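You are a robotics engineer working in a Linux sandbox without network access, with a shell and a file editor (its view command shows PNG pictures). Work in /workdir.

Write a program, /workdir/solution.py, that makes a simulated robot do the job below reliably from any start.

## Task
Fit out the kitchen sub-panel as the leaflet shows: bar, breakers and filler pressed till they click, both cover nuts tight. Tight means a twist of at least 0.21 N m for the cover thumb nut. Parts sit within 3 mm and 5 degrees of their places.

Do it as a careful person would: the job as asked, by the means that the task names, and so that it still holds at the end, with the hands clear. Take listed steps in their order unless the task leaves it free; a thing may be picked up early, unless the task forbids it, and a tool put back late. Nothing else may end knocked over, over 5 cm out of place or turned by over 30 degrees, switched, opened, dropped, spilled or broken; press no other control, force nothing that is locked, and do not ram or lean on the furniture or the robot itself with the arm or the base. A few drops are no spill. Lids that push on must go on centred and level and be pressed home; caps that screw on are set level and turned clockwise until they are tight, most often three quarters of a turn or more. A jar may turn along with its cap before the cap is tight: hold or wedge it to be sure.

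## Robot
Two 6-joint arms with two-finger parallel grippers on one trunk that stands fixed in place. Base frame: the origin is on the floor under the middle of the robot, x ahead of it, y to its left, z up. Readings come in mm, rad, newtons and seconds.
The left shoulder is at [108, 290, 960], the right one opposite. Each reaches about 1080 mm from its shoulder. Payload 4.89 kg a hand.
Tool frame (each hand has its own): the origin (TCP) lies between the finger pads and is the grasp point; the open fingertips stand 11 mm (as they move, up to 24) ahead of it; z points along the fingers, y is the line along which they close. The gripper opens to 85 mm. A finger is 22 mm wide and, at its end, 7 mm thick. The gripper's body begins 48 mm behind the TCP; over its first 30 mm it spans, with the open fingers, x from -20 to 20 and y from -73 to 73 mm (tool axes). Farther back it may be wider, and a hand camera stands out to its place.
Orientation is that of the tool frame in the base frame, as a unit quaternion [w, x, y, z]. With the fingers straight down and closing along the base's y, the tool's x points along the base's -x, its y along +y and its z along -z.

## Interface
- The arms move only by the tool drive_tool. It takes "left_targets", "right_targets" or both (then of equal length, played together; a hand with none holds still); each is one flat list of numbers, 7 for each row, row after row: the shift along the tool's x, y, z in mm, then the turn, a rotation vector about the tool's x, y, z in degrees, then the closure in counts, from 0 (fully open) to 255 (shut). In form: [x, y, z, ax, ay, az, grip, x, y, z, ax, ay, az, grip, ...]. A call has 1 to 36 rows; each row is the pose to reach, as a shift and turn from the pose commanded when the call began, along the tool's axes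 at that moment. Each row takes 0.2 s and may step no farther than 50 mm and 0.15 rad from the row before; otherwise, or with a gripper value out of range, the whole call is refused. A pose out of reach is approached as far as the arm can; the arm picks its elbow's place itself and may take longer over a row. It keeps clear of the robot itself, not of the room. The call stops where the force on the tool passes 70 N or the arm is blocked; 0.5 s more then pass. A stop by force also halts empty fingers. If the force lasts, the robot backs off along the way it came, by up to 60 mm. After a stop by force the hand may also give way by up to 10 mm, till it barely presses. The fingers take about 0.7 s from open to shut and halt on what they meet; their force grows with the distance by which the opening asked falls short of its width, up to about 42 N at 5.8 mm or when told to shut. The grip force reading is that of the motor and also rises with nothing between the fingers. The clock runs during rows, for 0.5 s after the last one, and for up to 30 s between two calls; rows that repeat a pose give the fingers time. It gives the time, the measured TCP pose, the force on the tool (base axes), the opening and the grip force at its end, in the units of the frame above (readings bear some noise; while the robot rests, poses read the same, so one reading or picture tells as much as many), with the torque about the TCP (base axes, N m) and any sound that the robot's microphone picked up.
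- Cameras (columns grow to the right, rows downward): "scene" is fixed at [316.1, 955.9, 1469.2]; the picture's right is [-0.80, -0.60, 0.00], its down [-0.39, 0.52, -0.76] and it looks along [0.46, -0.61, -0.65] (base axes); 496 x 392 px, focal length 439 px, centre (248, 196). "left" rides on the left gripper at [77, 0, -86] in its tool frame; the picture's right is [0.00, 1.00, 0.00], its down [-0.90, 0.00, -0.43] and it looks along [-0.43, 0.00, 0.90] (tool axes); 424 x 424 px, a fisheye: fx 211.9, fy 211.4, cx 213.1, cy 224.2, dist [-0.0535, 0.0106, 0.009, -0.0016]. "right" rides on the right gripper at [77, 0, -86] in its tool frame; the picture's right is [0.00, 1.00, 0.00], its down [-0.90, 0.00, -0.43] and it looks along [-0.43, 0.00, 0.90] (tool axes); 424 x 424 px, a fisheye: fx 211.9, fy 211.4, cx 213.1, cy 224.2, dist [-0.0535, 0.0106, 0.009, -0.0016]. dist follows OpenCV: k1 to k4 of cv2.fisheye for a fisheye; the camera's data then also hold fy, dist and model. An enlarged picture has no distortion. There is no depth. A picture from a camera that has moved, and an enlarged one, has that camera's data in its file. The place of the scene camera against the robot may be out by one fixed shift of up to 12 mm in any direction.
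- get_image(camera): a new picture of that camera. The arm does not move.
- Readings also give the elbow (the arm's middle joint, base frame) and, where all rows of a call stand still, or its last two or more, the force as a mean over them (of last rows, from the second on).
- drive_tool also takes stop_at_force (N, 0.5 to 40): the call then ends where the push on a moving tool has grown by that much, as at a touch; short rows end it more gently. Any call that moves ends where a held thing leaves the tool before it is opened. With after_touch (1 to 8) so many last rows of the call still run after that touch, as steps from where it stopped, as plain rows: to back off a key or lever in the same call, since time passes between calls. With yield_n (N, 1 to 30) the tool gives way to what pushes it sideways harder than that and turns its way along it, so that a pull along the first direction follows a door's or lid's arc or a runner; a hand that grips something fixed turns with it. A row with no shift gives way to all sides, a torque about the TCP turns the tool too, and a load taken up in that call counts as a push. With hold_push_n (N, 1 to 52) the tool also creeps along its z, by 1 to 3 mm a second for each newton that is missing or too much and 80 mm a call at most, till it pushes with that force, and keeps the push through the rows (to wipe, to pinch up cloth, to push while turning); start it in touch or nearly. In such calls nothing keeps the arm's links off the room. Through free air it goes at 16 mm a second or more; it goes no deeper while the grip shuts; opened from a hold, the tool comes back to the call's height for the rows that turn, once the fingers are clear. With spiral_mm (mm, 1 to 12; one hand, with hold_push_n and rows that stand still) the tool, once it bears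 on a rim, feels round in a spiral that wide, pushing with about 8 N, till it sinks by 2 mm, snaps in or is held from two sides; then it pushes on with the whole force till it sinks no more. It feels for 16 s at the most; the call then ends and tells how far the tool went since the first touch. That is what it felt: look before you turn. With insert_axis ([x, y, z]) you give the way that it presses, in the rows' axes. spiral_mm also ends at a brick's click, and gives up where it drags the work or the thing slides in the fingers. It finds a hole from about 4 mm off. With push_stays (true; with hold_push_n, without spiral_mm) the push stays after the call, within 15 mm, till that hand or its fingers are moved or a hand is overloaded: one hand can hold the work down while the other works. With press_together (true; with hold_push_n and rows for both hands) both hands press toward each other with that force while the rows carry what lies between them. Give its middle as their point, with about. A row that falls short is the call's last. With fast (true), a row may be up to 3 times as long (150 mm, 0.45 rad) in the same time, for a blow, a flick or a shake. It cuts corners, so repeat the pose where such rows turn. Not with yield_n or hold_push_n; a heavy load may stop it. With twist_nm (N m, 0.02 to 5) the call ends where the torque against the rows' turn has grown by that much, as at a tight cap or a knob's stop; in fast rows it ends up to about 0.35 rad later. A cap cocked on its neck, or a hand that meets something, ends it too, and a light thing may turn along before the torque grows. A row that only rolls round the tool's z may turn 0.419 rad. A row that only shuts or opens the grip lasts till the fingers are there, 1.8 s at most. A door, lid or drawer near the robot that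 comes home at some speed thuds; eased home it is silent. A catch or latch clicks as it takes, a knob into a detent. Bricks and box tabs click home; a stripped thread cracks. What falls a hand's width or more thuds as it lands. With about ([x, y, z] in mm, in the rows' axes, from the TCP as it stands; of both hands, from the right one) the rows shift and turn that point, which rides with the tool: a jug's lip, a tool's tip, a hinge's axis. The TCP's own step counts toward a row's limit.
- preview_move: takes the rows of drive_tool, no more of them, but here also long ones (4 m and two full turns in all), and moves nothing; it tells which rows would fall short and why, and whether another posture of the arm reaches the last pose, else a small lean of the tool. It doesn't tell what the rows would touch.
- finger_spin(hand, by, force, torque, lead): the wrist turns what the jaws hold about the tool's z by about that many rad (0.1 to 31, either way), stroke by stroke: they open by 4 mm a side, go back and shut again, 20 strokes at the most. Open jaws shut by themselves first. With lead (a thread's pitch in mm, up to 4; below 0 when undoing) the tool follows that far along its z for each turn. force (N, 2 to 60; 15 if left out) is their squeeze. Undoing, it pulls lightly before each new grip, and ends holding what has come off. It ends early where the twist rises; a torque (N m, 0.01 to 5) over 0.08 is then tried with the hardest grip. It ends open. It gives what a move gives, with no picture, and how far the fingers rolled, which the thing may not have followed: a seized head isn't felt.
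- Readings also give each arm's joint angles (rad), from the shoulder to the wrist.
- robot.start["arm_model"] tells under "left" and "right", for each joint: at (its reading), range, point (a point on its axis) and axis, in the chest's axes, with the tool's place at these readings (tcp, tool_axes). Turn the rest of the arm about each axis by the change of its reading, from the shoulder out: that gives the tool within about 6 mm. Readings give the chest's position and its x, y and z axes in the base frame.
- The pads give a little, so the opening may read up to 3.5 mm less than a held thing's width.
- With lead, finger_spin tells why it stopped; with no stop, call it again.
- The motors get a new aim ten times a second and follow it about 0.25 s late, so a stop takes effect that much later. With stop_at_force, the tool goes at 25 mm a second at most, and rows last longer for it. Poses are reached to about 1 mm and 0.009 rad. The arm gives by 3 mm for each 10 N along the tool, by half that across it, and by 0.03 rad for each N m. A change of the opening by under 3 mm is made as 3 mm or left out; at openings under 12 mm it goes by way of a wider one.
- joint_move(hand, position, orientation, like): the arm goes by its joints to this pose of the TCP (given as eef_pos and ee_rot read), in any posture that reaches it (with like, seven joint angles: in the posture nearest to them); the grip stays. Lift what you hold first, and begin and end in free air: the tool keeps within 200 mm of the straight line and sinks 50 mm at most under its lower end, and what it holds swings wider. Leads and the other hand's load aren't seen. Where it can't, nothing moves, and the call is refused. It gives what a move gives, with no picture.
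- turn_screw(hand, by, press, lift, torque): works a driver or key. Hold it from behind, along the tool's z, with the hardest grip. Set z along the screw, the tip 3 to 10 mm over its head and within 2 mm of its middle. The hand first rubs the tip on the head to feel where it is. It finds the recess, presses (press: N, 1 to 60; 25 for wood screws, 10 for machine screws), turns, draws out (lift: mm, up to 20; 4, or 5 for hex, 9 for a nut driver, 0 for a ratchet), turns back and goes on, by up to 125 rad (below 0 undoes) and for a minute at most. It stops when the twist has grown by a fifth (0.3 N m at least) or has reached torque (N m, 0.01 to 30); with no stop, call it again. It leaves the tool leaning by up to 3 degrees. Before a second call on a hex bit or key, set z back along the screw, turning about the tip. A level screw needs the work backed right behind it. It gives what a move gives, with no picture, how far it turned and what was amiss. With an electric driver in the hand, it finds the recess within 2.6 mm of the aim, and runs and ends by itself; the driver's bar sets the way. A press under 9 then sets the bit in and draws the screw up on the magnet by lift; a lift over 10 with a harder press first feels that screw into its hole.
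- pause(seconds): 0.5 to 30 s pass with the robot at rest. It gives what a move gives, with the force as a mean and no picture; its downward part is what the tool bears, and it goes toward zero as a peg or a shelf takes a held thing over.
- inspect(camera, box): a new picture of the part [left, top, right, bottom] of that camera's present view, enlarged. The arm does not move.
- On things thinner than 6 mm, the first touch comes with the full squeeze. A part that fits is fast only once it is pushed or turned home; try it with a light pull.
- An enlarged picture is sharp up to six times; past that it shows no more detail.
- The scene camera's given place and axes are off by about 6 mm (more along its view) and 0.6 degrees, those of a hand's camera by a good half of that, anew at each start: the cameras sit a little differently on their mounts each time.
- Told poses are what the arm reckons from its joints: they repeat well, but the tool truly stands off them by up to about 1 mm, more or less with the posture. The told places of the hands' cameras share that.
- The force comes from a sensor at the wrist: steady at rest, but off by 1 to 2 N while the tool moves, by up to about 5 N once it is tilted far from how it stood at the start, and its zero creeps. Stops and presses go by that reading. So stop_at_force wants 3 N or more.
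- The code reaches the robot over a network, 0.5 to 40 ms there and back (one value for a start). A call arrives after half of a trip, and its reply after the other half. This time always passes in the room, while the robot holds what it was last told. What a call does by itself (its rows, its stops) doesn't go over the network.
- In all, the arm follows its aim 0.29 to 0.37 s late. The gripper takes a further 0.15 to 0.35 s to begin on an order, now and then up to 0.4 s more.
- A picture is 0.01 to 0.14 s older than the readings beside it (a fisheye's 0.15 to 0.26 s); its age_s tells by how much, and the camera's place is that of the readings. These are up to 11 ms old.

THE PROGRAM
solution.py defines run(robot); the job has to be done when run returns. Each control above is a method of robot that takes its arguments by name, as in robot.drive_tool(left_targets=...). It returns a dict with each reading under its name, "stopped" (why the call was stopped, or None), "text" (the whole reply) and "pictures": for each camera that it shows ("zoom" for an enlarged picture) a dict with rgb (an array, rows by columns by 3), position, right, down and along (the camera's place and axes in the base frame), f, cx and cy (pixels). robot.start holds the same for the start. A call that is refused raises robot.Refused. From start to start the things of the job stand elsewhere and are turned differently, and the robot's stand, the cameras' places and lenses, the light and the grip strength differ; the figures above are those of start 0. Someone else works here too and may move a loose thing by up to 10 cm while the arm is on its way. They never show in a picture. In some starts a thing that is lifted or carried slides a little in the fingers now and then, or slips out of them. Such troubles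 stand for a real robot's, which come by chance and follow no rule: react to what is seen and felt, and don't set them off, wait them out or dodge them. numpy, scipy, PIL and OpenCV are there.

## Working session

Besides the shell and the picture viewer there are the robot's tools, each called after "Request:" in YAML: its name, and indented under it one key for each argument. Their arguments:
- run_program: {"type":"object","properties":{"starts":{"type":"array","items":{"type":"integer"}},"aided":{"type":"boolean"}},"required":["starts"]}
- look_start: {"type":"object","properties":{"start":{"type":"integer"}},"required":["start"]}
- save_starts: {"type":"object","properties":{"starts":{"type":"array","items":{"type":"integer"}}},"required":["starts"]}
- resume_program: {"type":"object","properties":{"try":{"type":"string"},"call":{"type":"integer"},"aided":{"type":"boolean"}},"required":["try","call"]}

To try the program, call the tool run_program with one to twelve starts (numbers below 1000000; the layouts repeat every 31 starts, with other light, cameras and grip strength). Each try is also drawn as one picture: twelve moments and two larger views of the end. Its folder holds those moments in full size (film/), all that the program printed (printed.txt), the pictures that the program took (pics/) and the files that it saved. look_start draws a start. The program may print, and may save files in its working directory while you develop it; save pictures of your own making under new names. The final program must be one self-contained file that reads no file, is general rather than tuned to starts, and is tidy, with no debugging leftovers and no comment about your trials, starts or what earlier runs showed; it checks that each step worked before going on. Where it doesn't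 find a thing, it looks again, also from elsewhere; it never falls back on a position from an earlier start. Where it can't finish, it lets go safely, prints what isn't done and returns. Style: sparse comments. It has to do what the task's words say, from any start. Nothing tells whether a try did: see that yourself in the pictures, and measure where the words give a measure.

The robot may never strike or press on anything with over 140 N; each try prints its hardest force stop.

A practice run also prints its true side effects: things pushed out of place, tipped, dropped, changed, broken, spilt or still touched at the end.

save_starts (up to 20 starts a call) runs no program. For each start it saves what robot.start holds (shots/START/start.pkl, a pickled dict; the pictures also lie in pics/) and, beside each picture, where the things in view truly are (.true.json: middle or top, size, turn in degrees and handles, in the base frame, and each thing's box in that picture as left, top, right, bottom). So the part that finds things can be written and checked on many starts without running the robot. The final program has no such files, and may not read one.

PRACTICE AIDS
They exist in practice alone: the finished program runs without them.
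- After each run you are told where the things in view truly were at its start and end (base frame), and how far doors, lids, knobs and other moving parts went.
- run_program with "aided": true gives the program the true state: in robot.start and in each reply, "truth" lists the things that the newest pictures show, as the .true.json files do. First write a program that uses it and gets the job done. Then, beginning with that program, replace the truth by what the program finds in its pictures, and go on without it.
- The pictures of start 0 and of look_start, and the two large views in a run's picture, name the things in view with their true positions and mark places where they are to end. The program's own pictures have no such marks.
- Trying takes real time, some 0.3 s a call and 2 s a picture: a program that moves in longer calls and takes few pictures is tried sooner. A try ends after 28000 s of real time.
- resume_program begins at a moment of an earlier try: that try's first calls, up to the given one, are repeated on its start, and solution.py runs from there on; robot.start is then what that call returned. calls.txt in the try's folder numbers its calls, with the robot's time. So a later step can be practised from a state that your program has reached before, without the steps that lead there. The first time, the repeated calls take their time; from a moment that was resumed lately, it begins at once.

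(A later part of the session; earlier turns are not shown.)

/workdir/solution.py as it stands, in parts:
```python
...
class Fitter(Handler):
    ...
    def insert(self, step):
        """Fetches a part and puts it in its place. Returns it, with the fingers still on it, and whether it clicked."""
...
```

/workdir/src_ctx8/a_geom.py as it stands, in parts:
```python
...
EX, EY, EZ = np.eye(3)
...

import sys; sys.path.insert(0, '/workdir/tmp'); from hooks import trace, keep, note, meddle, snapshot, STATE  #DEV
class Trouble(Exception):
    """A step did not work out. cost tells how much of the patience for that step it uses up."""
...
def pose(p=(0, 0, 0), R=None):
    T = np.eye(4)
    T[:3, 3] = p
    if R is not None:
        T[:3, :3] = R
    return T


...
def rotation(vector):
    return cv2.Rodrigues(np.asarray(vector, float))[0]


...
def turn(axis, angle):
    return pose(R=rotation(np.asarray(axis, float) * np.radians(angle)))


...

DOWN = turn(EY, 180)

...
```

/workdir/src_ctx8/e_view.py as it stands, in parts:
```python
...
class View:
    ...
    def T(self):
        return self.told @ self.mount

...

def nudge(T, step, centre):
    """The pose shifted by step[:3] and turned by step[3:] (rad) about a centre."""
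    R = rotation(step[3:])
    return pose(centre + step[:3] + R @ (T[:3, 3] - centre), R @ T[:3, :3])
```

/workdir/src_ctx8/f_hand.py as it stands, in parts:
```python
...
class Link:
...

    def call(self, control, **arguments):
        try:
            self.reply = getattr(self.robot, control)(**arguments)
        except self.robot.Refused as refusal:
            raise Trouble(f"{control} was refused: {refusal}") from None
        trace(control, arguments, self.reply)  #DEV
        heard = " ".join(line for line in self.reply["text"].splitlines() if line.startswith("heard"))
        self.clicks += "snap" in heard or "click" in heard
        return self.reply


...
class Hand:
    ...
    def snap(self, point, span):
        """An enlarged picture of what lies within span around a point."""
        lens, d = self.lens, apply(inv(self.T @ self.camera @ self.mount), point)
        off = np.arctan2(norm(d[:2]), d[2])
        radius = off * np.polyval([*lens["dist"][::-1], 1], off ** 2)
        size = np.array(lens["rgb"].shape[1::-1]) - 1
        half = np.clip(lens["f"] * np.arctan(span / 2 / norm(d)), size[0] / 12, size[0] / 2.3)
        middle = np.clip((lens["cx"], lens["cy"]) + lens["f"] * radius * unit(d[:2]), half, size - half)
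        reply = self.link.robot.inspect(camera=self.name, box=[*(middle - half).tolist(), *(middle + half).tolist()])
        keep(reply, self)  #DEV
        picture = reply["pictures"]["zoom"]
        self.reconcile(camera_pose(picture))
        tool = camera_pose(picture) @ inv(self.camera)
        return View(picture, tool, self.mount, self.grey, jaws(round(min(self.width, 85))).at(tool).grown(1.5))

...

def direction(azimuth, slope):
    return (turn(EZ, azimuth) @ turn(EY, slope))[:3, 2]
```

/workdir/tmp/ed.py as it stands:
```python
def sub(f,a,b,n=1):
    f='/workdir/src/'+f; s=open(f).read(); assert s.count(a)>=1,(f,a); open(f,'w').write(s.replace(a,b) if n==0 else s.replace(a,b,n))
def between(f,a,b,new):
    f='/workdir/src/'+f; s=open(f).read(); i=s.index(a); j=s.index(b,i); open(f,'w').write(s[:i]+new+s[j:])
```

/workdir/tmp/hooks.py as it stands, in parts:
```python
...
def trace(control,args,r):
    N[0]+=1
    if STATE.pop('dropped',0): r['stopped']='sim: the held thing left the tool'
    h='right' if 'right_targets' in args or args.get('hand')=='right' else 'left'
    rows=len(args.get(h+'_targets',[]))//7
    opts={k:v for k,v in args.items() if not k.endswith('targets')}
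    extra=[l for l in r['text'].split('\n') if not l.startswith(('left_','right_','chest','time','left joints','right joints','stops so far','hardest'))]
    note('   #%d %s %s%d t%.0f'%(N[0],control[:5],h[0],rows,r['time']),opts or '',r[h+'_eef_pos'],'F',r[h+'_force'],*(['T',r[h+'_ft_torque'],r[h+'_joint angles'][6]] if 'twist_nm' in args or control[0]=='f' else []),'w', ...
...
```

```bash
cd /workdir/tmp && cat > e5.py <<'EOF'
from ed import *
between('f_hand.py','    def call(self, control, **arguments):','        trace(control','''    def ask(self, control, **arguments):
        try:
            return getattr(self.robot, control)(**arguments)
        except self.robot.Refused as refusal:
            raise Trouble(f"{control} was refused: {refusal}") from None

    def call(self, control, **arguments):
        self.reply = self.ask(control, **arguments)
''')
sub('f_hand.py','self.link.robot.inspect(camera=self.name,','self.link.ask("inspect", camera=self.name,')
N='''def nudge(T, step, centre):
    """The pose shifted by step[:3] and turned by step[3:] (rad) about a centre."""
    R = rotation(step[3:])
    return pose(centre + step[:3] + R @ (T[:3, 3] - centre), R @ T[:3, :3])


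'''
sub('e_view.py',N,'')
D='''def direction(azimuth, slope):
    return (turn(EZ, azimuth) @ turn(EY, slope))[:3, 2]


'''
sub('f_hand.py',D,'')
sub('a_geom.py','DOWN = turn(EY, 180)',N+D+'DOWN = turn(EY, 180)')
sub('a_geom.py','''import sys; sys.path.insert(0, '/workdir/tmp'); from hooks import trace, keep, note, meddle, snapshot, STATE  #DEV
''','''import sys; sys.path.insert(0, '/workdir/tmp'); from hooks import trace, keep, note, meddle, snapshot, STATE  #DEV
''')
EOF
python3 e5.py; cd ..; python3 tmp/build.py; python3 -m pyflakes solution.py 2>&1 | head; python3 - <<'EOF'
import re,ast,collections
s=open('/workdir/solution.py').read()
t=ast.parse(s)
names=[n.name for n in ast.walk(t) if isinstance(n,(ast.FunctionDef,ast.ClassDef))]
names+=[x.id for n in t.body if isinstance(n,ast.Assign) for tt in n.targets for x in ast.walk(tt) if isinstance(x,ast.Name)]
names+=[n.attr for n in ast.walk(t) if isinstance(n,ast.Attribute) and isinstance(n.ctx,ast.Store)]
for n in sorted(set(names)):
    if len(re.findall(r'\b'+n+r'\b',s))<2: print('unused',n)
for f in ast.walk(t):
    if isinstance(f,ast.FunctionDef):
        loads={x.id for x in ast.walk(f) if isinstance(x,ast.Name) and isinstance(x.ctx,ast.Load)}
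        stores={x.id for x in ast.walk(f) if isinstance(x,ast.Name) and isinstance(x.ctx,ast.Store)}|{a.arg for a in f.args.args}
        u=stores-loads-{'_','self'}
        if u: print(f.name,'unused locals',u)
L=s.split('\n')
print(len(L),'lines; >120:',sum(len(l)>120 for l in L),'>130:',sum(len(l)>130 for l in L), 'docstrings',sum(bool(ast.get_docstring(n)) for n in ast.walk(t) if isinstance(n,(ast.FunctionDef,ast.ClassDef))),'defs',sum(isinstance(n,(ast.FunctionDef,ast.ClassDef)) for n in ast.walk(t)))
print([ (i+1,l) for i,l in enumerate(L) if '#' in l])
print(re.findall(r'\n{4,}',s))
EOF
grep -n "note(\|trace\|STATE\|meddle\|snapshot\|DEV\|keep(\|open(" solution.py
```

```text
2150 lines
python3.13: No module named pyflakes
unused __add__
unused __getitem__
unused __len__
unused run
accept unused locals {'known'}
2151 lines; >120: 37 >130: 3 docstrings 110 defs 227
[(26, '# ---------------------------------------------------------------- poses'), (194, '# ---------------------------------------------------------------- the arms'), (262, '# ---------------------------------------------------------------- shapes'), (335, '# ---------------------------------------------------------------- the parts'), (336, "# A part's frame is the one it has when fitted: x to the back of the box, y to the left, z up from its foot."), (475, '# What is fixed round the box, in its frame: board, table, leaflet, wooden stops, whatever lies beside the board.'), (485, '# ---------------------------------------------------------------- pictures'), (621, '# ---------------------------------------------------------------- the hands'), (712, '    # -- moving'), (800, '    # -- looking'), (835, '# ---------------------------------------------------------------- fitting shapes to pictures'), (932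, '# ---------------------------------------------------------------- finding loose parts'), (1147, '# ---------------------------------------------------------------- planning grasps'), (1348, '# ---------------------------------------------------------------- keeping track of the bench'), (1389, '    # -- looking'), (1541, '# ---------------------------------------------------------------- handling parts'), (1623, '    # -- watching what the left hand holds'), (1659, '    # -- setting down'), (1691, '    # -- getting hold of a part'), (1785, '    # -- turning the bar over between the hands'), (1857, '# ---------------------------------------------------------------- the job'), (1892, "        # A nut stops the higher on its stud's chamfer, the farther off it is.")]
[]
```

```bash
cd /workdir && cp -r src src_ctx9 && cp solution.py clean_v1.py && echo '{}' > tmp/meddle.json
```

```text
(no output)
```

Request:
run_program:
  starts: [122,123,124,125,126,127,128,129,130,131,132,133]

```text
start 122: the program ran to its end; ended at 1577 s after 575 calls; force stops 0; side effects: none; picture: runs/033_start122/film.png
truly, at the start (base frame, mm): sub-panel box middle [851.0, 373.0, 791.0], turned -91.0 degrees; sub-panel cover middle [809.0, 666.0, 780.0], turned -1.0 degrees; forty amp breaker middle [796.0, 18.0, 788.0], turned -91.0 degrees; ground fault breaker middle [693.0, 170.0, 788.0], turned -91.0 degrees; twenty amp breaker middle [691.0, 55.0, 788.0], turned -91.0 degrees; fifteen amp breaker middle [797.0, 93.0, 788.0], turned -91.0 degrees; ground fault breaker middle [798.0, 173.0, 788.0], turned -91.0 degrees; twenty amp breaker middle [692.0, 113.0, 788.0], turned -91.0 degrees; twenty amp breaker middle [691.0, -2.0, 788.0], turned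 -91.0 degrees; fifteen amp breaker middle [903.0, 157.0, 788.0], turned -91.0 degrees; neutral bar middle [651.0, 378.0, 763.0], turned 66.0 degrees; cover thumb nut middle [902.0, 82.0, 762.0], turned -91.0 degrees; filler plate middle [692.0, 489.0, 766.0], turned -104.0 degrees; cover thumb nut middle [696.0, 217.0, 762.0], turned -44.0 degrees; folded orange t-shirt middle [804.0, -231.0, 774.0], turned -89.0 degrees; folded orange t-shirt middle [813.0, -228.0, 754.0], turned -91.0 degrees
truly, at the end (base frame, mm): sub-panel box middle [852.0, 372.0, 791.0], turned -91.0 degrees; sub-panel cover middle [852.0, 372.0, 826.0], turned -91.0 degrees; forty amp breaker middle [820.0, 475.0, 801.0], turned -91.0 degrees; ground fault breaker middle [818.0, 360.0, 801.0], turned -91.0 degrees; twenty amp breaker middle [819.0, 411.0, 801.0], turned -91.0 degrees; fifteen amp breaker middle [819.0, 386.0, 801.0], turned -92.0 degrees; ground fault breaker middle [820.0, 437.0, 801.0], turned -91.0 degrees; twenty amp breaker middle [818.0, 310.0, 801.0], turned -91.0 degrees; twenty amp breaker middle [817.0, 284.0, 801.0], turned -91.0 degrees; fifteen amp breaker middle [817.0, 259.0, 801.0], turned -91.0 degrees; neutral bar middle [910.0, 372.0, 786.0], turned -91.0 degrees; cover thumb nut middle [899.0, 504.0, 823.0], turned -81.0 degrees; filler plate middle [818.0, 334.0, 821.0], turned -91.0 degrees; cover thumb nut middle [894.0, 240.0, 823.0], turned -70.0 degrees; panel layout board middle [894.0, 372.0, 755.0], turned -91.0 degrees; sub-panel leaflet middle [1057.0, 369.0, 887.0], turned -91.0 degrees
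194 s: the fingers met something on their way
999 s: a part slipped out of the left hand

start 123: the program ran to its end; ended at 1753 s after 645 calls; force stops 0; side effects: none; picture: runs/033_start123/film.png
truly, at the start (base frame, mm): sub-panel box middle [854.0, 358.0, 791.0], turned -90.0 degrees; sub-panel cover middle [807.0, 651.0, 780.0], turned 0.0 degrees; forty amp breaker middle [804.0, 3.0, 788.0], turned -90.0 degrees; ground fault breaker middle [629.0, 122.0, 767.0], turned -180.0 degrees; twenty amp breaker middle [699.0, 38.0, 788.0], turned -90.0 degrees; fifteen amp breaker middle [691.0, 208.0, 766.0], turned -85.0 degrees; ground fault breaker middle [804.0, 158.0, 788.0], turned -90.0 degrees; twenty amp breaker middle [699.0, 95.0, 788.0], turned -90.0 degrees; twenty amp breaker middle [700.0, -20.0, 788.0], turned -90.0 degrees; fifteen amp breaker middle [909.0, 143.0, 788.0], turned -90.0 degrees; neutral bar middle [677.0, 346.0, 768.0], turned -60.0 degrees; cover thumb nut middle [909.0, 68.0, 762.0], turned -90.0 degrees; filler plate middle [679.0, 481.0, 766.0], turned -162.0 degrees; cover thumb nut middle [909.0, 3.0, 762.0], turned -90.0 degrees; folded orange t-shirt middle [804.0, -231.0, 774.0], turned -89.0 degrees
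truly, at the end (base frame, mm): sub-panel box middle [854.0, 358.0, 791.0], turned -90.0 degrees; sub-panel cover middle [855.0, 358.0, 826.0], turned -90.0 degrees; forty amp breaker middle [821.0, 459.0, 801.0], turned -90.0 degrees; ground fault breaker middle [822.0, 345.0, 801.0], turned -90.0 degrees; twenty amp breaker middle [822.0, 294.0, 801.0], turned -90.0 degrees; fifteen amp breaker middle [822.0, 243.0, 801.0], turned -90.0 degrees; ground fault breaker middle [821.0, 421.0, 801.0], turned -90.0 degrees; twenty amp breaker middle [822.0, 269.0, 801.0], turned -91.0 degrees; twenty amp breaker middle [821.0, 396.0, 801.0], turned -90.0 degrees; fifteen amp breaker middle [821.0, 370.0, 801.0], turned -90.0 degrees; neutral bar middle [912.0, 358.0, 786.0], turned 90.0 degrees; cover thumb nut middle [900.0, 226.0, 823.0], turned 62.0 degrees; filler plate middle [822.0, 320.0, 821.0], turned -90.0 degrees; cover thumb nut middle [899.0, 490.0, 823.0], turned -49.0 degrees; panel layout board middle [897.0, 358.0, 755.0], turned -90.0 degrees; sub-panel leaflet middle [1060.0, 358.0, 887.0], turned -90.0 degrees

start 124: the program ran to its end; ended at 1714 s after 609 calls; force stops 0; side effects: none; picture: runs/033_start124/film.png
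truly, at the start (base frame, mm): sub-panel box middle [857.0, 359.0, 791.0], turned -90.0 degrees; sub-panel cover middle [812.0, 653.0, 780.0], turned 0.0 degrees; forty amp breaker middle [804.0, 5.0, 788.0], turned -90.0 degrees; ground fault breaker middle [713.0, 171.0, 766.0], turned 26.0 degrees; twenty amp breaker middle [661.0, 272.0, 788.0], turned 0.0 degrees; fifteen amp breaker middle [805.0, 80.0, 788.0], turned -90.0 degrees; ground fault breaker middle [805.0, 160.0, 788.0], turned -90.0 degrees; twenty amp breaker middle [629.0, 178.0, 766.0], turned 180.0 degrees; twenty amp breaker middle [699.0, -17.0, 788.0], turned -90.0 degrees; fifteen amp breaker middle [713.0, 44.0, 766.0], turned 46.0 degrees; neutral bar middle [684.0, 448.0, 760.0], turned -5.0 degrees; cover thumb nut middle [1009.0, 110.0, 762.0], turned 177.0 degrees; filler plate middle [693.0, 521.0, 769.0], turned -90.0 degrees; cover thumb nut middle [909.0, 4.0, 762.0], turned -90.0 degrees; folded orange t-shirt middle [804.0, -231.0, 774.0], turned -89.0 degrees; folded orange t-shirt middle [813.0, -229.0, 754.0], turned -91.0 degrees
truly, at the end (base frame, mm): sub-panel box middle [857.0, 359.0, 791.0], turned -90.0 degrees; sub-panel cover middle [858.0, 359.0, 826.0], turned -91.0 degrees; forty amp breaker middle [825.0, 461.0, 801.0], turned -91.0 degrees; ground fault breaker middle [824.0, 347.0, 801.0], turned -91.0 degrees; twenty amp breaker middle [824.0, 296.0, 801.0], turned -90.0 degrees; fifteen amp breaker middle [824.0, 372.0, 801.0], turned -91.0 degrees; ground fault breaker middle [825.0, 423.0, 801.0], turned -90.0 degrees; twenty amp breaker middle [824.0, 271.0, 801.0], turned -90.0 degrees; twenty amp breaker middle [825.0, 398.0, 801.0], turned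 -91.0 degrees; fifteen amp breaker middle [823.0, 245.0, 801.0], turned -90.0 degrees; neutral bar middle [915.0, 359.0, 786.0], turned -91.0 degrees; cover thumb nut middle [901.0, 227.0, 823.0], turned 102.0 degrees; filler plate middle [825.0, 321.0, 821.0], turned -90.0 degrees; cover thumb nut middle [903.0, 491.0, 823.0], turned -70.0 degrees; panel layout board middle [900.0, 359.0, 755.0], turned -90.0 degrees; sub-panel leaflet middle [1063.0, 358.0, 887.0], turned -90.0 degrees

start 125: the program ran to its end; ended at 1699 s after 635 calls; force stops 0; side effects: none; picture: runs/033_start125/film.png
truly, at the start (base frame, mm): sub-panel box middle [844.0, 349.0, 791.0], turned -90.0 degrees; sub-panel cover middle [800.0, 642.0, 780.0], turned 0.0 degrees; forty amp breaker middle [791.0, -6.0, 788.0], turned -90.0 degrees; ground fault breaker middle [640.0, 200.0, 766.0], turned 173.0 degrees; twenty amp breaker middle [687.0, 30.0, 788.0], turned -90.0 degrees; fifteen amp breaker middle [792.0, 69.0, 788.0], turned -90.0 degrees; ground fault breaker middle [793.0, 149.0, 788.0], turned -90.0 degrees; twenty amp breaker middle [670.0, 83.0, 766.0], turned 83.0 degrees; twenty amp breaker middle [686.0, -27.0, 788.0], turned -90.0 degrees; fifteen amp breaker middle [898.0, 133.0, 788.0], turned -90.0 degrees; neutral bar middle [655.0, 367.0, 765.0], turned -59.0 degrees; cover thumb nut middle [690.0, 204.0, 762.0], turned 14.0 degrees; filler plate middle [658.0, 483.0, 766.0], turned -119.0 degrees; cover thumb nut middle [995.0, -9.0, 762.0], turned 62.0 degrees
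truly, at the end (base frame, mm): sub-panel box middle [845.0, 349.0, 791.0], turned -90.0 degrees; sub-panel cover middle [845.0, 349.0, 826.0], turned -91.0 degrees; forty amp breaker middle [812.0, 451.0, 801.0], turned -91.0 degrees; ground fault breaker middle [811.0, 336.0, 801.0], turned -91.0 degrees; twenty amp breaker middle [811.0, 286.0, 801.0], turned -90.0 degrees; fifteen amp breaker middle [812.0, 362.0, 801.0], turned -91.0 degrees; ground fault breaker middle [812.0, 413.0, 801.0], turned -90.0 degrees; twenty amp breaker middle [811.0, 260.0, 801.0], turned -90.0 degrees; twenty amp breaker middle [812.0, 387.0, 801.0], turned -91.0 degrees; fifteen amp breaker middle [811.0, 235.0, 801.0], turned -90.0 degrees; neutral bar middle [903.0, 348.0, 786.0], turned -90.0 degrees; cover thumb nut middle [891.0, 480.0, 823.0], turned -2.0 degrees; filler plate middle [812.0, 311.0, 821.0], turned -91.0 degrees; cover thumb nut middle [888.0, 216.0, 823.0], turned 14.0 degrees; sub-panel leaflet middle [1050.0, 347.0, 887.0], turned -90.0 degrees; panel layout board middle [887.0, 348.0, 755.0], turned -90.0 degrees
1438 s: a part slipped out of the left hand

start 126: the program ran to its end; ended at 1705 s after 622 calls; force stops 0; side effects: none; picture: runs/033_start126/film.png
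truly, at the start (base frame, mm): sub-panel box middle [846.0, 346.0, 791.0], turned -90.0 degrees; sub-panel cover middle [799.0, 639.0, 780.0], turned 0.0 degrees; forty amp breaker middle [795.0, -9.0, 788.0], turned -90.0 degrees; ground fault breaker middle [691.0, 141.0, 788.0], turned -90.0 degrees; twenty amp breaker middle [691.0, 26.0, 788.0], turned -90.0 degrees; fifteen amp breaker middle [796.0, 66.0, 788.0], turned -90.0 degrees; ground fault breaker middle [796.0, 146.0, 788.0], turned -90.0 degrees; twenty amp breaker middle [691.0, 83.0, 788.0], turned -90.0 degrees; twenty amp breaker middle [661.0, 193.0, 766.0], turned 67.0 degrees; fifteen amp breaker middle [901.0, 131.0, 788.0], turned -90.0 degrees; neutral bar middle [652.0, 315.0, 765.0], turned -123.0 degrees; cover thumb nut middle [994.0, 39.0, 762.0], turned 180.0 degrees; filler plate middle [670.0, 453.0, 766.0], turned -173.0 degrees; cover thumb nut middle [900.0, -9.0, 762.0], turned -90.0 degrees; folded orange t-shirt middle [804.0, -231.0, 774.0], turned -89.0 degrees; folded orange t-shirt middle [813.0, -229.0, 754.0], turned -91.0 degrees
truly, at the end (base frame, mm): sub-panel box middle [846.0, 346.0, 791.0], turned -90.0 degrees; sub-panel cover middle [847.0, 345.0, 826.0], turned -90.0 degrees; forty amp breaker middle [813.0, 447.0, 801.0], turned -90.0 degrees; ground fault breaker middle [813.0, 333.0, 801.0], turned -90.0 degrees; twenty amp breaker middle [813.0, 384.0, 801.0], turned -90.0 degrees; fifteen amp breaker middle [813.0, 358.0, 801.0], turned -90.0 degrees; ground fault breaker middle [813.0, 409.0, 801.0], turned -90.0 degrees; twenty amp breaker middle [813.0, 282.0, 801.0], turned -90.0 degrees; twenty amp breaker middle [813.0, 257.0, 801.0],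 turned -90.0 degrees; fifteen amp breaker middle [813.0, 231.0, 801.0], turned -90.0 degrees; neutral bar middle [904.0, 346.0, 786.0], turned 90.0 degrees; cover thumb nut middle [891.0, 214.0, 823.0], turned 139.0 degrees; filler plate middle [814.0, 307.0, 821.0], turned -90.0 degrees; cover thumb nut middle [891.0, 478.0, 823.0], turned -86.0 degrees; sub-panel leaflet middle [1051.0, 346.0, 887.0], turned -90.0 degrees; panel layout board middle [888.0, 346.0, 755.0], turned -90.0 degrees

start 127: the program ran to its end; ended at 1840 s after 675 calls; force stops 0; side effects: none; picture: runs/033_start127/film.png
truly, at the start (base frame, mm): sub-panel box middle [846.0, 346.0, 791.0], turned -90.0 degrees; sub-panel cover middle [799.0, 639.0, 780.0], turned 0.0 degrees; forty amp breaker middle [795.0, -9.0, 788.0], turned -90.0 degrees; ground fault breaker middle [667.0, 167.0, 766.0], turned -87.0 degrees; twenty amp breaker middle [691.0, 26.0, 788.0], turned -90.0 degrees; fifteen amp breaker middle [635.0, 265.0, 767.0], turned 180.0 degrees; ground fault breaker middle [796.0, 146.0, 788.0], turned -90.0 degrees; twenty amp breaker middle [691.0, 83.0, 788.0], turned -90.0 degrees; twenty amp breaker middle [690.0, -32.0, 788.0], turned -90.0 degrees; fifteen amp breaker middle [901.0, 131.0, 788.0], turned -90.0 degrees; neutral bar middle [691.0, 407.0, 765.0], turned -120.0 degrees; cover thumb nut middle [901.0, 56.0, 762.0], turned -90.0 degrees; filler plate middle [681.0, 506.0, 769.0], turned -90.0 degrees; cover thumb nut middle [999.0, 84.0, 762.0], turned 87.0 degrees; folded orange t-shirt middle [804.0, -231.0, 774.0], turned -89.0 degrees; folded orange t-shirt middle [813.0, -229.0, 754.0], turned -91.0 degrees
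truly, at the end (base frame, mm): sub-panel box middle [846.0, 346.0, 791.0], turned -90.0 degrees; sub-panel cover middle [846.0, 345.0, 826.0], turned -90.0 degrees; forty amp breaker middle [813.0, 447.0, 801.0], turned -90.0 degrees; ground fault breaker middle [813.0, 333.0, 801.0], turned -91.0 degrees; twenty amp breaker middle [813.0, 282.0, 801.0], turned -90.0 degrees; fifteen amp breaker middle [813.0, 231.0, 801.0], turned -90.0 degrees; ground fault breaker middle [813.0, 409.0, 801.0], turned -90.0 degrees; twenty amp breaker middle [813.0, 257.0, 801.0], turned -90.0 degrees; twenty amp breaker middle [813.0, 384.0, 801.0], turned -90.0 degrees; fifteen amp breaker middle [813.0, 358.0, 801.0], turned -90.0 degrees; neutral bar middle [904.0, 346.0, 786.0], turned 90.0 degrees; cover thumb nut middle [891.0, 478.0, 823.0], turned -128.0 degrees; filler plate middle [813.0, 307.0, 821.0], turned -90.0 degrees; cover thumb nut middle [891.0, 214.0, 823.0], turned 13.0 degrees; panel layout board middle [888.0, 346.0, 755.0], turned -90.0 degrees; sub-panel leaflet middle [1051.0, 346.0, 887.0], turned -90.0 degrees
182 s: a part slipped out of the left hand
342 s: a part slipped out of the left hand
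428 s: the fingers met something on their way
1016 s: a part slipped out of the left hand

start 128: the program ran to its end; ended at 1694 s after 613 calls; force stops 0; side effects: none; picture: runs/033_start128/film.png
truly, at the start (base frame, mm): sub-panel box middle [854.0, 367.0, 791.0], turned -89.0 degrees; sub-panel cover middle [805.0, 659.0, 780.0], turned 1.0 degrees; forty amp breaker middle [808.0, 11.0, 788.0], turned -89.0 degrees; ground fault breaker middle [653.0, 196.0, 766.0], turned 105.0 degrees; twenty amp breaker middle [702.0, 45.0, 788.0], turned -89.0 degrees; fifteen amp breaker middle [807.0, 86.0, 788.0], turned -89.0 degrees; ground fault breaker middle [806.0, 166.0, 788.0], turned -89.0 degrees; twenty amp breaker middle [727.0, 122.0, 766.0], turned 22.0 degrees; twenty amp breaker middle [657.0, 4.0, 766.0], turned -175.0 degrees; fifteen amp breaker middle [911.0, 152.0, 788.0], turned -89.0 degrees; neutral bar middle [691.0, 326.0, 768.0], turned -40.0 degrees; cover thumb nut middle [1010.0, 31.0, 762.0], turned 8.0 degrees; filler plate middle [682.0, 494.0, 766.0], turned 131.0 degrees; cover thumb nut middle [661.0, 149.0, 762.0], turned -36.0 degrees; folded orange t-shirt middle [804.0, -231.0, 774.0], turned -89.0 degrees; folded orange t-shirt middle [813.0, -229.0, 754.0], turned -91.0 degrees
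truly, at the end (base frame, mm): sub-panel box middle [855.0, 367.0, 791.0], turned -90.0 degrees; sub-panel cover middle [856.0, 366.0, 826.0], turned -90.0 degrees; forty amp breaker middle [821.0, 468.0, 801.0], turned -90.0 degrees; ground fault breaker middle [822.0, 354.0, 801.0], turned -90.0 degrees; twenty amp breaker middle [821.0, 405.0, 801.0], turned -90.0 degrees; fifteen amp breaker middle [822.0, 379.0, 801.0], turned -89.0 degrees; ground fault breaker middle [821.0, 430.0, 801.0], turned -90.0 degrees; twenty amp breaker middle [822.0, 303.0, 800.0], turned -90.0 degrees; twenty amp breaker middle [822.0, 278.0, 801.0], turned -90.0 degrees; fifteen amp breaker middle [823.0, 252.0, 801.0], turned -90.0 degrees; neutral bar middle [913.0, 367.0, 786.0], turned 90.0 degrees; cover thumb nut middle [901.0, 235.0, 823.0], turned 5.0 degrees; filler plate middle [823.0, 327.0, 821.0], turned -90.0 degrees; cover thumb nut middle [899.0, 499.0, 823.0], turned -73.0 degrees; panel layout board middle [897.0, 367.0, 755.0], turned -89.0 degrees; sub-panel leaflet middle [1060.0, 369.0, 887.0], turned -89.0 degrees

start 129: the program ran to its end; ended at 1601 s after 588 calls; force stops 0; side effects: none; picture: runs/033_start129/film.png
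truly, at the start (base frame, mm): sub-panel box middle [846.0, 396.0, 791.0], turned -90.0 degrees; sub-panel cover middle [799.0, 689.0, 780.0], turned 0.0 degrees; forty amp breaker middle [796.0, 41.0, 788.0], turned -90.0 degrees; ground fault breaker middle [652.0, 256.0, 766.0], turned -95.0 degrees; twenty amp breaker middle [691.0, 76.0, 788.0], turned -90.0 degrees; fifteen amp breaker middle [796.0, 116.0, 788.0], turned -90.0 degrees; ground fault breaker middle [796.0, 196.0, 788.0], turned -90.0 degrees; twenty amp breaker middle [691.0, 133.0, 788.0], turned -90.0 degrees; twenty amp breaker middle [650.0, 23.0, 766.0], turned 62.0 degrees; fifteen amp breaker middle [901.0, 181.0, 788.0], turned -90.0 degrees; neutral bar middle [690.0, 440.0, 766.0], turned 62.0 degrees; cover thumb nut middle [644.0, 191.0, 762.0], turned 105.0 degrees; filler plate middle [681.0, 556.0, 769.0], turned -90.0 degrees; cover thumb nut middle [901.0, 41.0, 762.0], turned -90.0 degrees
truly, at the end (base frame, mm): sub-panel box middle [846.0, 396.0, 791.0], turned -90.0 degrees; sub-panel cover middle [846.0, 395.0, 826.0], turned -90.0 degrees; forty amp breaker middle [813.0, 497.0, 801.0], turned -90.0 degrees; ground fault breaker middle [813.0, 383.0, 801.0], turned -90.0 degrees; twenty amp breaker middle [813.0, 434.0, 801.0], turned -90.0 degrees; fifteen amp breaker middle [813.0, 408.0, 801.0], turned -90.0 degrees; ground fault breaker middle [813.0, 459.0, 801.0], turned -90.0 degrees; twenty amp breaker middle [813.0, 332.0, 801.0], turned -90.0 degrees; twenty amp breaker middle [813.0, 307.0, 801.0], turned -90.0 degrees; fifteen amp breaker middle [813.0, 281.0, 801.0], turned -90.0 degrees; neutral bar middle [904.0, 396.0, 786.0], turned 90.0 degrees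; cover thumb nut middle [891.0, 528.0, 823.0], turned 100.0 degrees; filler plate middle [813.0, 357.0, 821.0], turned -90.0 degrees; cover thumb nut middle [891.0, 264.0, 823.0], turned 66.0 degrees; panel layout board middle [888.0, 396.0, 755.0], turned -90.0 degrees; sub-panel leaflet middle [1052.0, 396.0, 887.0], turned -90.0 degrees
167 s: the fingers met something on their way

start 130: the program ran to its end; ended at 1879 s after 661 calls; force stops 0; side effects: none; picture: runs/033_start130/film.png
truly, at the start (base frame, mm): sub-panel box middle [853.0, 371.0, 791.0], turned -89.0 degrees; sub-panel cover middle [800.0, 663.0, 780.0], turned 1.0 degrees; forty amp breaker middle [811.0, 15.0, 788.0], turned -89.0 degrees; ground fault breaker middle [703.0, 163.0, 788.0], turned -89.0 degrees; twenty amp breaker middle [639.0, 331.0, 766.0], turned 172.0 degrees; fifteen amp breaker middle [688.0, 213.0, 766.0], turned 125.0 degrees; ground fault breaker middle [808.0, 170.0, 788.0], turned -89.0 degrees; twenty amp breaker middle [704.0, 106.0, 788.0], turned -89.0 degrees; twenty amp breaker middle [706.0, -9.0, 788.0], turned -89.0 degrees; fifteen amp breaker middle [913.0, 158.0, 788.0], turned -89.0 degrees; neutral bar middle [704.0, 344.0, 765.0], turned 108.0 degrees; cover thumb nut middle [914.0, 83.0, 762.0], turned -89.0 degrees; filler plate middle [718.0, 503.0, 766.0], turned 165.0 degrees; cover thumb nut middle [635.0, 88.0, 762.0], turned 24.0 degrees
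truly, at the end (base frame, mm): sub-panel box middle [853.0, 371.0, 791.0], turned -89.0 degrees; sub-panel cover middle [854.0, 371.0, 826.0], turned -89.0 degrees; forty amp breaker middle [818.0, 472.0, 801.0], turned -89.0 degrees; ground fault breaker middle [819.0, 434.0, 801.0], turned -88.0 degrees; twenty amp breaker middle [822.0, 282.0, 801.0], turned -88.0 degrees; fifteen amp breaker middle [823.0, 256.0, 801.0], turned -89.0 degrees; ground fault breaker middle [821.0, 358.0, 801.0], turned -89.0 degrees; twenty amp breaker middle [822.0, 307.0, 801.0], turned -89.0 degrees; twenty amp breaker middle [820.0, 409.0, 801.0], turned -89.0 degrees; fifteen amp breaker middle [820.0, 383.0, 801.0], turned -89.0 degrees; neutral bar middle [911.0, 373.0, 786.0], turned -89.0 degrees; cover thumb nut middle [896.0, 504.0, 823.0], turned -119.0 degrees; filler plate middle [822.0, 332.0, 821.0], turned -89.0 degrees; cover thumb nut middle [901.0, 240.0, 823.0], turned -161.0 degrees; panel layout board middle [896.0, 372.0, 755.0], turned -89.0 degrees; sub-panel leaflet middle [1059.0, 376.0, 887.0], turned -89.0 degrees
464 s: a part slipped out of the left hand
1218 s: a part slipped out of the left hand

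start 131: the program ran to its end; ended at 1732 s after 619 calls; force stops 0; side effects: none; picture: runs/033_start131/film.png
truly, at the start (base frame, mm): sub-panel box middle [858.0, 357.0, 791.0], turned -91.0 degrees; sub-panel cover middle [816.0, 651.0, 780.0], turned -1.0 degrees; forty amp breaker middle [801.0, 3.0, 788.0], turned -91.0 degrees; ground fault breaker middle [657.0, 143.0, 766.0], turned 169.0 degrees; twenty amp breaker middle [697.0, 40.0, 788.0], turned -91.0 degrees; fifteen amp breaker middle [803.0, 78.0, 788.0], turned -91.0 degrees; ground fault breaker middle [804.0, 158.0, 788.0], turned -91.0 degrees; twenty amp breaker middle [633.0, 238.0, 766.0], turned -178.0 degrees; twenty amp breaker middle [696.0, -18.0, 788.0], turned -91.0 degrees; fifteen amp breaker middle [909.0, 141.0, 788.0], turned -91.0 degrees; neutral bar middle [687.0, 388.0, 768.0], turned -102.0 degrees; cover thumb nut middle [719.0, 200.0, 762.0], turned 143.0 degrees; filler plate middle [702.0, 489.0, 766.0], turned 132.0 degrees; cover thumb nut middle [906.0, 1.0, 762.0], turned -91.0 degrees
truly, at the end (base frame, mm): sub-panel box middle [858.0, 357.0, 791.0], turned -91.0 degrees; sub-panel cover middle [859.0, 357.0, 826.0], turned -91.0 degrees; forty amp breaker middle [827.0, 459.0, 801.0], turned -91.0 degrees; ground fault breaker middle [825.0, 345.0, 801.0], turned -91.0 degrees; twenty amp breaker middle [824.0, 294.0, 801.0], turned -91.0 degrees; fifteen amp breaker middle [825.0, 370.0, 801.0], turned -91.0 degrees; ground fault breaker middle [826.0, 421.0, 801.0], turned -91.0 degrees; twenty amp breaker middle [823.0, 269.0, 801.0], turned -91.0 degrees; twenty amp breaker middle [826.0, 396.0, 801.0], turned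 -91.0 degrees; fifteen amp breaker middle [823.0, 243.0, 801.0], turned -91.0 degrees; neutral bar middle [916.0, 356.0, 786.0], turned -91.0 degrees; cover thumb nut middle [906.0, 488.0, 823.0], turned 107.0 degrees; filler plate middle [826.0, 320.0, 821.0], turned -91.0 degrees; cover thumb nut middle [901.0, 224.0, 823.0], turned -116.0 degrees; panel layout board middle [900.0, 356.0, 755.0], turned -91.0 degrees; sub-panel leaflet middle [1064.0, 353.0, 887.0], turned -91.0 degrees
1042 s: the fingers met something on their way

start 132: the program ran to its end; ended at 1617 s after 587 calls; force stops 0; side effects: none; picture: runs/033_start132/film.png
truly, at the start (base frame, mm): sub-panel box middle [855.0, 354.0, 791.0], turned -90.0 degrees; sub-panel cover middle [806.0, 647.0, 780.0], turned 0.0 degrees; forty amp breaker middle [807.0, -1.0, 788.0], turned -90.0 degrees; ground fault breaker middle [688.0, 197.0, 766.0], turned -45.0 degrees; twenty amp breaker middle [627.0, 270.0, 766.0], turned -175.0 degrees; fifteen amp breaker middle [807.0, 74.0, 788.0], turned -90.0 degrees; ground fault breaker middle [806.0, 154.0, 788.0], turned -90.0 degrees; twenty amp breaker middle [702.0, 91.0, 788.0], turned -90.0 degrees; twenty amp breaker middle [702.0, -24.0, 788.0], turned -90.0 degrees; fifteen amp breaker middle [911.0, 140.0, 788.0], turned -90.0 degrees; neutral bar middle [700.0, 415.0, 765.0], turned 72.0 degrees; cover thumb nut middle [912.0, 65.0, 762.0], turned -90.0 degrees; filler plate middle [689.0, 513.0, 769.0], turned -90.0 degrees; cover thumb nut middle [912.0, 0.0, 762.0], turned -90.0 degrees; folded orange t-shirt middle [804.0, -231.0, 774.0], turned -89.0 degrees
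truly, at the end (base frame, mm): sub-panel box middle [855.0, 354.0, 791.0], turned -90.0 degrees; sub-panel cover middle [855.0, 354.0, 826.0], turned -90.0 degrees; forty amp breaker middle [821.0, 456.0, 801.0], turned -90.0 degrees; ground fault breaker middle [822.0, 341.0, 801.0], turned -89.0 degrees; twenty amp breaker middle [822.0, 265.0, 801.0], turned -90.0 degrees; fifteen amp breaker middle [822.0, 367.0, 801.0], turned -90.0 degrees; ground fault breaker middle [821.0, 418.0, 801.0], turned -90.0 degrees; twenty amp breaker middle [822.0, 392.0, 801.0], turned -90.0 degrees; twenty amp breaker middle [822.0, 291.0, 801.0], turned -90.0 degrees; fifteen amp breaker middle [823.0, 240.0, 801.0], turned -90.0 degrees; neutral bar middle [913.0, 355.0, 786.0], turned 90.0 degrees; cover thumb nut middle [901.0, 223.0, 823.0], turned -80.0 degrees; filler plate middle [822.0, 316.0, 821.0], turned 90.0 degrees; cover thumb nut middle [899.0, 487.0, 823.0], turned -73.0 degrees; panel layout board middle [897.0, 355.0, 755.0], turned -90.0 degrees; sub-panel leaflet middle [1060.0, 356.0, 887.0], turned -90.0 degrees

start 133: the program ran to its end; ended at 1821 s after 718 calls; force stops 0; side effects: none; picture: runs/033_start133/film.png
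truly, at the start (base frame, mm): sub-panel box middle [846.0, 346.0, 791.0], turned -90.0 degrees; sub-panel cover middle [799.0, 639.0, 780.0], turned 0.0 degrees; forty amp breaker middle [795.0, -9.0, 788.0], turned -90.0 degrees; ground fault breaker middle [692.0, 166.0, 766.0], turned 108.0 degrees; twenty amp breaker middle [691.0, 26.0, 788.0], turned -90.0 degrees; fifteen amp breaker middle [796.0, 66.0, 788.0], turned -90.0 degrees; ground fault breaker middle [796.0, 146.0, 788.0], turned -90.0 degrees; twenty amp breaker middle [621.0, 96.0, 766.0], turned 174.0 degrees; twenty amp breaker middle [690.0, -32.0, 788.0], turned -90.0 degrees; fifteen amp breaker middle [901.0, 131.0, 788.0], turned -90.0 degrees; neutral bar middle [705.0, 409.0, 764.0], turned -107.0 degrees; cover thumb nut middle [634.0, 276.0, 762.0], turned -24.0 degrees; filler plate middle [681.0, 506.0, 769.0], turned -90.0 degrees; cover thumb nut middle [900.0, -9.0, 762.0], turned -90.0 degrees
truly, at the end (base frame, mm): sub-panel box middle [846.0, 346.0, 791.0], turned -90.0 degrees; sub-panel cover middle [846.0, 345.0, 826.0], turned -90.0 degrees; forty amp breaker middle [813.0, 447.0, 801.0], turned -90.0 degrees; ground fault breaker middle [813.0, 333.0, 801.0], turned -90.0 degrees; twenty amp breaker middle [813.0, 384.0, 801.0], turned -90.0 degrees; fifteen amp breaker middle [813.0, 231.0, 801.0], turned -90.0 degrees; ground fault breaker middle [813.0, 409.0, 801.0], turned -90.0 degrees; twenty amp breaker middle [813.0, 257.0, 801.0], turned -90.0 degrees; twenty amp breaker middle [813.0, 282.0, 801.0], turned -90.0 degrees; fifteen amp breaker middle [813.0, 358.0, 801.0], turned -91.0 degrees; neutral bar middle [904.0, 346.0, 786.0], turned 90.0 degrees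; cover thumb nut middle [891.0, 478.0, 823.0], turned -46.0 degrees; filler plate middle [813.0, 307.0, 821.0], turned -90.0 degrees; cover thumb nut middle [891.0, 214.0, 823.0], turned -73.0 degrees; sub-panel leaflet middle [1051.0, 346.0, 887.0], turned -90.0 degrees; panel layout board middle [888.0, 346.0, 755.0], turned -90.0 degrees
493 s: a part slipped out of the left hand
673 s: a part slipped out of the left hand
919 s: a part slipped out of the left hand
1202 s: a part slipped out of the left hand
```

```bash
cd /workdir; ls runs/033_start122; head -c 1500 runs/033_start122/calls.txt; grep -n -i "finger_spin" runs/033_start122/calls.txt | cut -c1-400; grep -h "^twist" runs/028_*/trace.txt
```

```text
calls.txt
film
film.png
pics
printed.txt
solution.py
1 4.5 s drive_tool
2 6.7 s drive_tool
3 6.7 s inspect
4 10.0 s drive_tool
5 10.0 s inspect
6 14.3 s drive_tool
7 14.3 s inspect
8 17.3 s drive_tool
9 17.3 s inspect
10 23.9 s drive_tool
11 23.9 s inspect
12 26.7 s drive_tool
13 26.7 s inspect
14 31.3 s drive_tool
15 31.3 s inspect
16 34.6 s drive_tool
17 34.6 s inspect
18 41.7 s drive_tool
19 41.7 s inspect
20 49.5 s drive_tool
21 49.5 s inspect
22 53.6 s drive_tool
23 53.6 s inspect
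24 57.7 s drive_tool
25 57.7 s inspect
26 60.9 s drive_tool
27 60.9 s inspect
28 64.9 s drive_tool
29 65.0 s inspect
30 69.0 s drive_tool
31 69.0 s inspect
32 72.1 s drive_tool
33 72.1 s inspect
34 76.2 s drive_tool
35 76.2 s inspect
36 80.3 s drive_tool
37 80.3 s inspect
38 83.4 s drive_tool
39 83.5 s inspect
40 87.5 s drive_tool
41 87.5 s inspect
42 91.6 s drive_tool
43 91.6 s inspect
44 97.0 s drive_tool
45 97.0 s inspect
46 101.9 s drive_tool
47 101.9 s inspect
48 106.2 s drive_tool
49 106.2 s inspect
50 108.1 s drive_tool
51 108.2 s inspect
52 110.8 s drive_tool
53 110.8 s inspect
54 115.9 s drive_tool
55 115.9 s inspect
56 149.4 s drive_tool
57 149.4 s inspect
58 152.1 s drive_tool
59 152.1 s inspect
60 154.7 s drive_tool
61 154.8 s inspect
62 160.7 s drive_tool
63 160.8 s inspect
64 162.4 s drive_tool
65 167.8 s drive_tool
66 169.2 s drive_tool
67 170.7 s drive_tool
68 172.1 s drive_tool
69 173.5 s drive_tool
70 173.5 s inspect
71 174.9 s drive_tool
72 177.8 s drive_tool
73 181.6 s drive_tool
74 181.7 s inspect
75 186.9 s drive_tool
76 188519:519 1234.1 s finger_spin
521:521 1309.6 s finger_spin
523:523 1330.5 s finger_spin
557:557 1455.6 s finger_spin
559:559 1530.2 s finger_spin
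561:561 1551.7 s finger_spin
twist 0.28 0.50 25.90
twist 0.42 0.45 26.80
twist -0.26 0.08 0.54 0.45 25.80
twist -0.17 -0.03 0.18 0.17 0.30 0.29 0.15 0.34 25.80
twist 0.05 0.37 0.54 25.90
twist 0.33 0.37 0.38 27.10
twist 0.04 -0.09 -0.13 -0.15 0.04 0.27 0.32 0.31 26.00
twist 0.45 0.46 26.40
twist 0.20 0.37 0.25 25.90
twist -0.04 -0.02 -0.27 0.12 0.39 0.30 25.90
twist 0.29 0.29 0.27 26.90
twist 0.13 -0.06 -0.04 0.21 0.41 0.52 25.90
twist 0.16 0.48 0.39 26.00
twist 0.35 0.29 0.35 26.50
twist 0.31 0.16 0.25 0.38 25.90
twist -0.23 0.04 0.39 0.18 0.23 25.90
twist -0.06 -0.05 -0.13 -0.28 -0.13 0.23 0.21 0.35 26.00
twist 0.18 0.28 0.13 0.28 0.17 0.38 26.00
twist 0.25 0.16 0.15 0.22 0.31 0.23 0.40 27.70
twist 0.33 0.49 26.10
twist 0.36 0.09 0.01 0.17 0.10 0.00 -0.22 -0.01 0.25 0.30 0.33 26.00
twist 0.17 -0.05 0.03 -0.10 -0.17 0.12 0.62 0.55 26.00
twist 0.32 0.21 0.12 0.22 0.18 0.02 -0.05 -0.15 -0.25 0.23 0.32 0.27 26.00
twist 0.46 0.59 26.30
```

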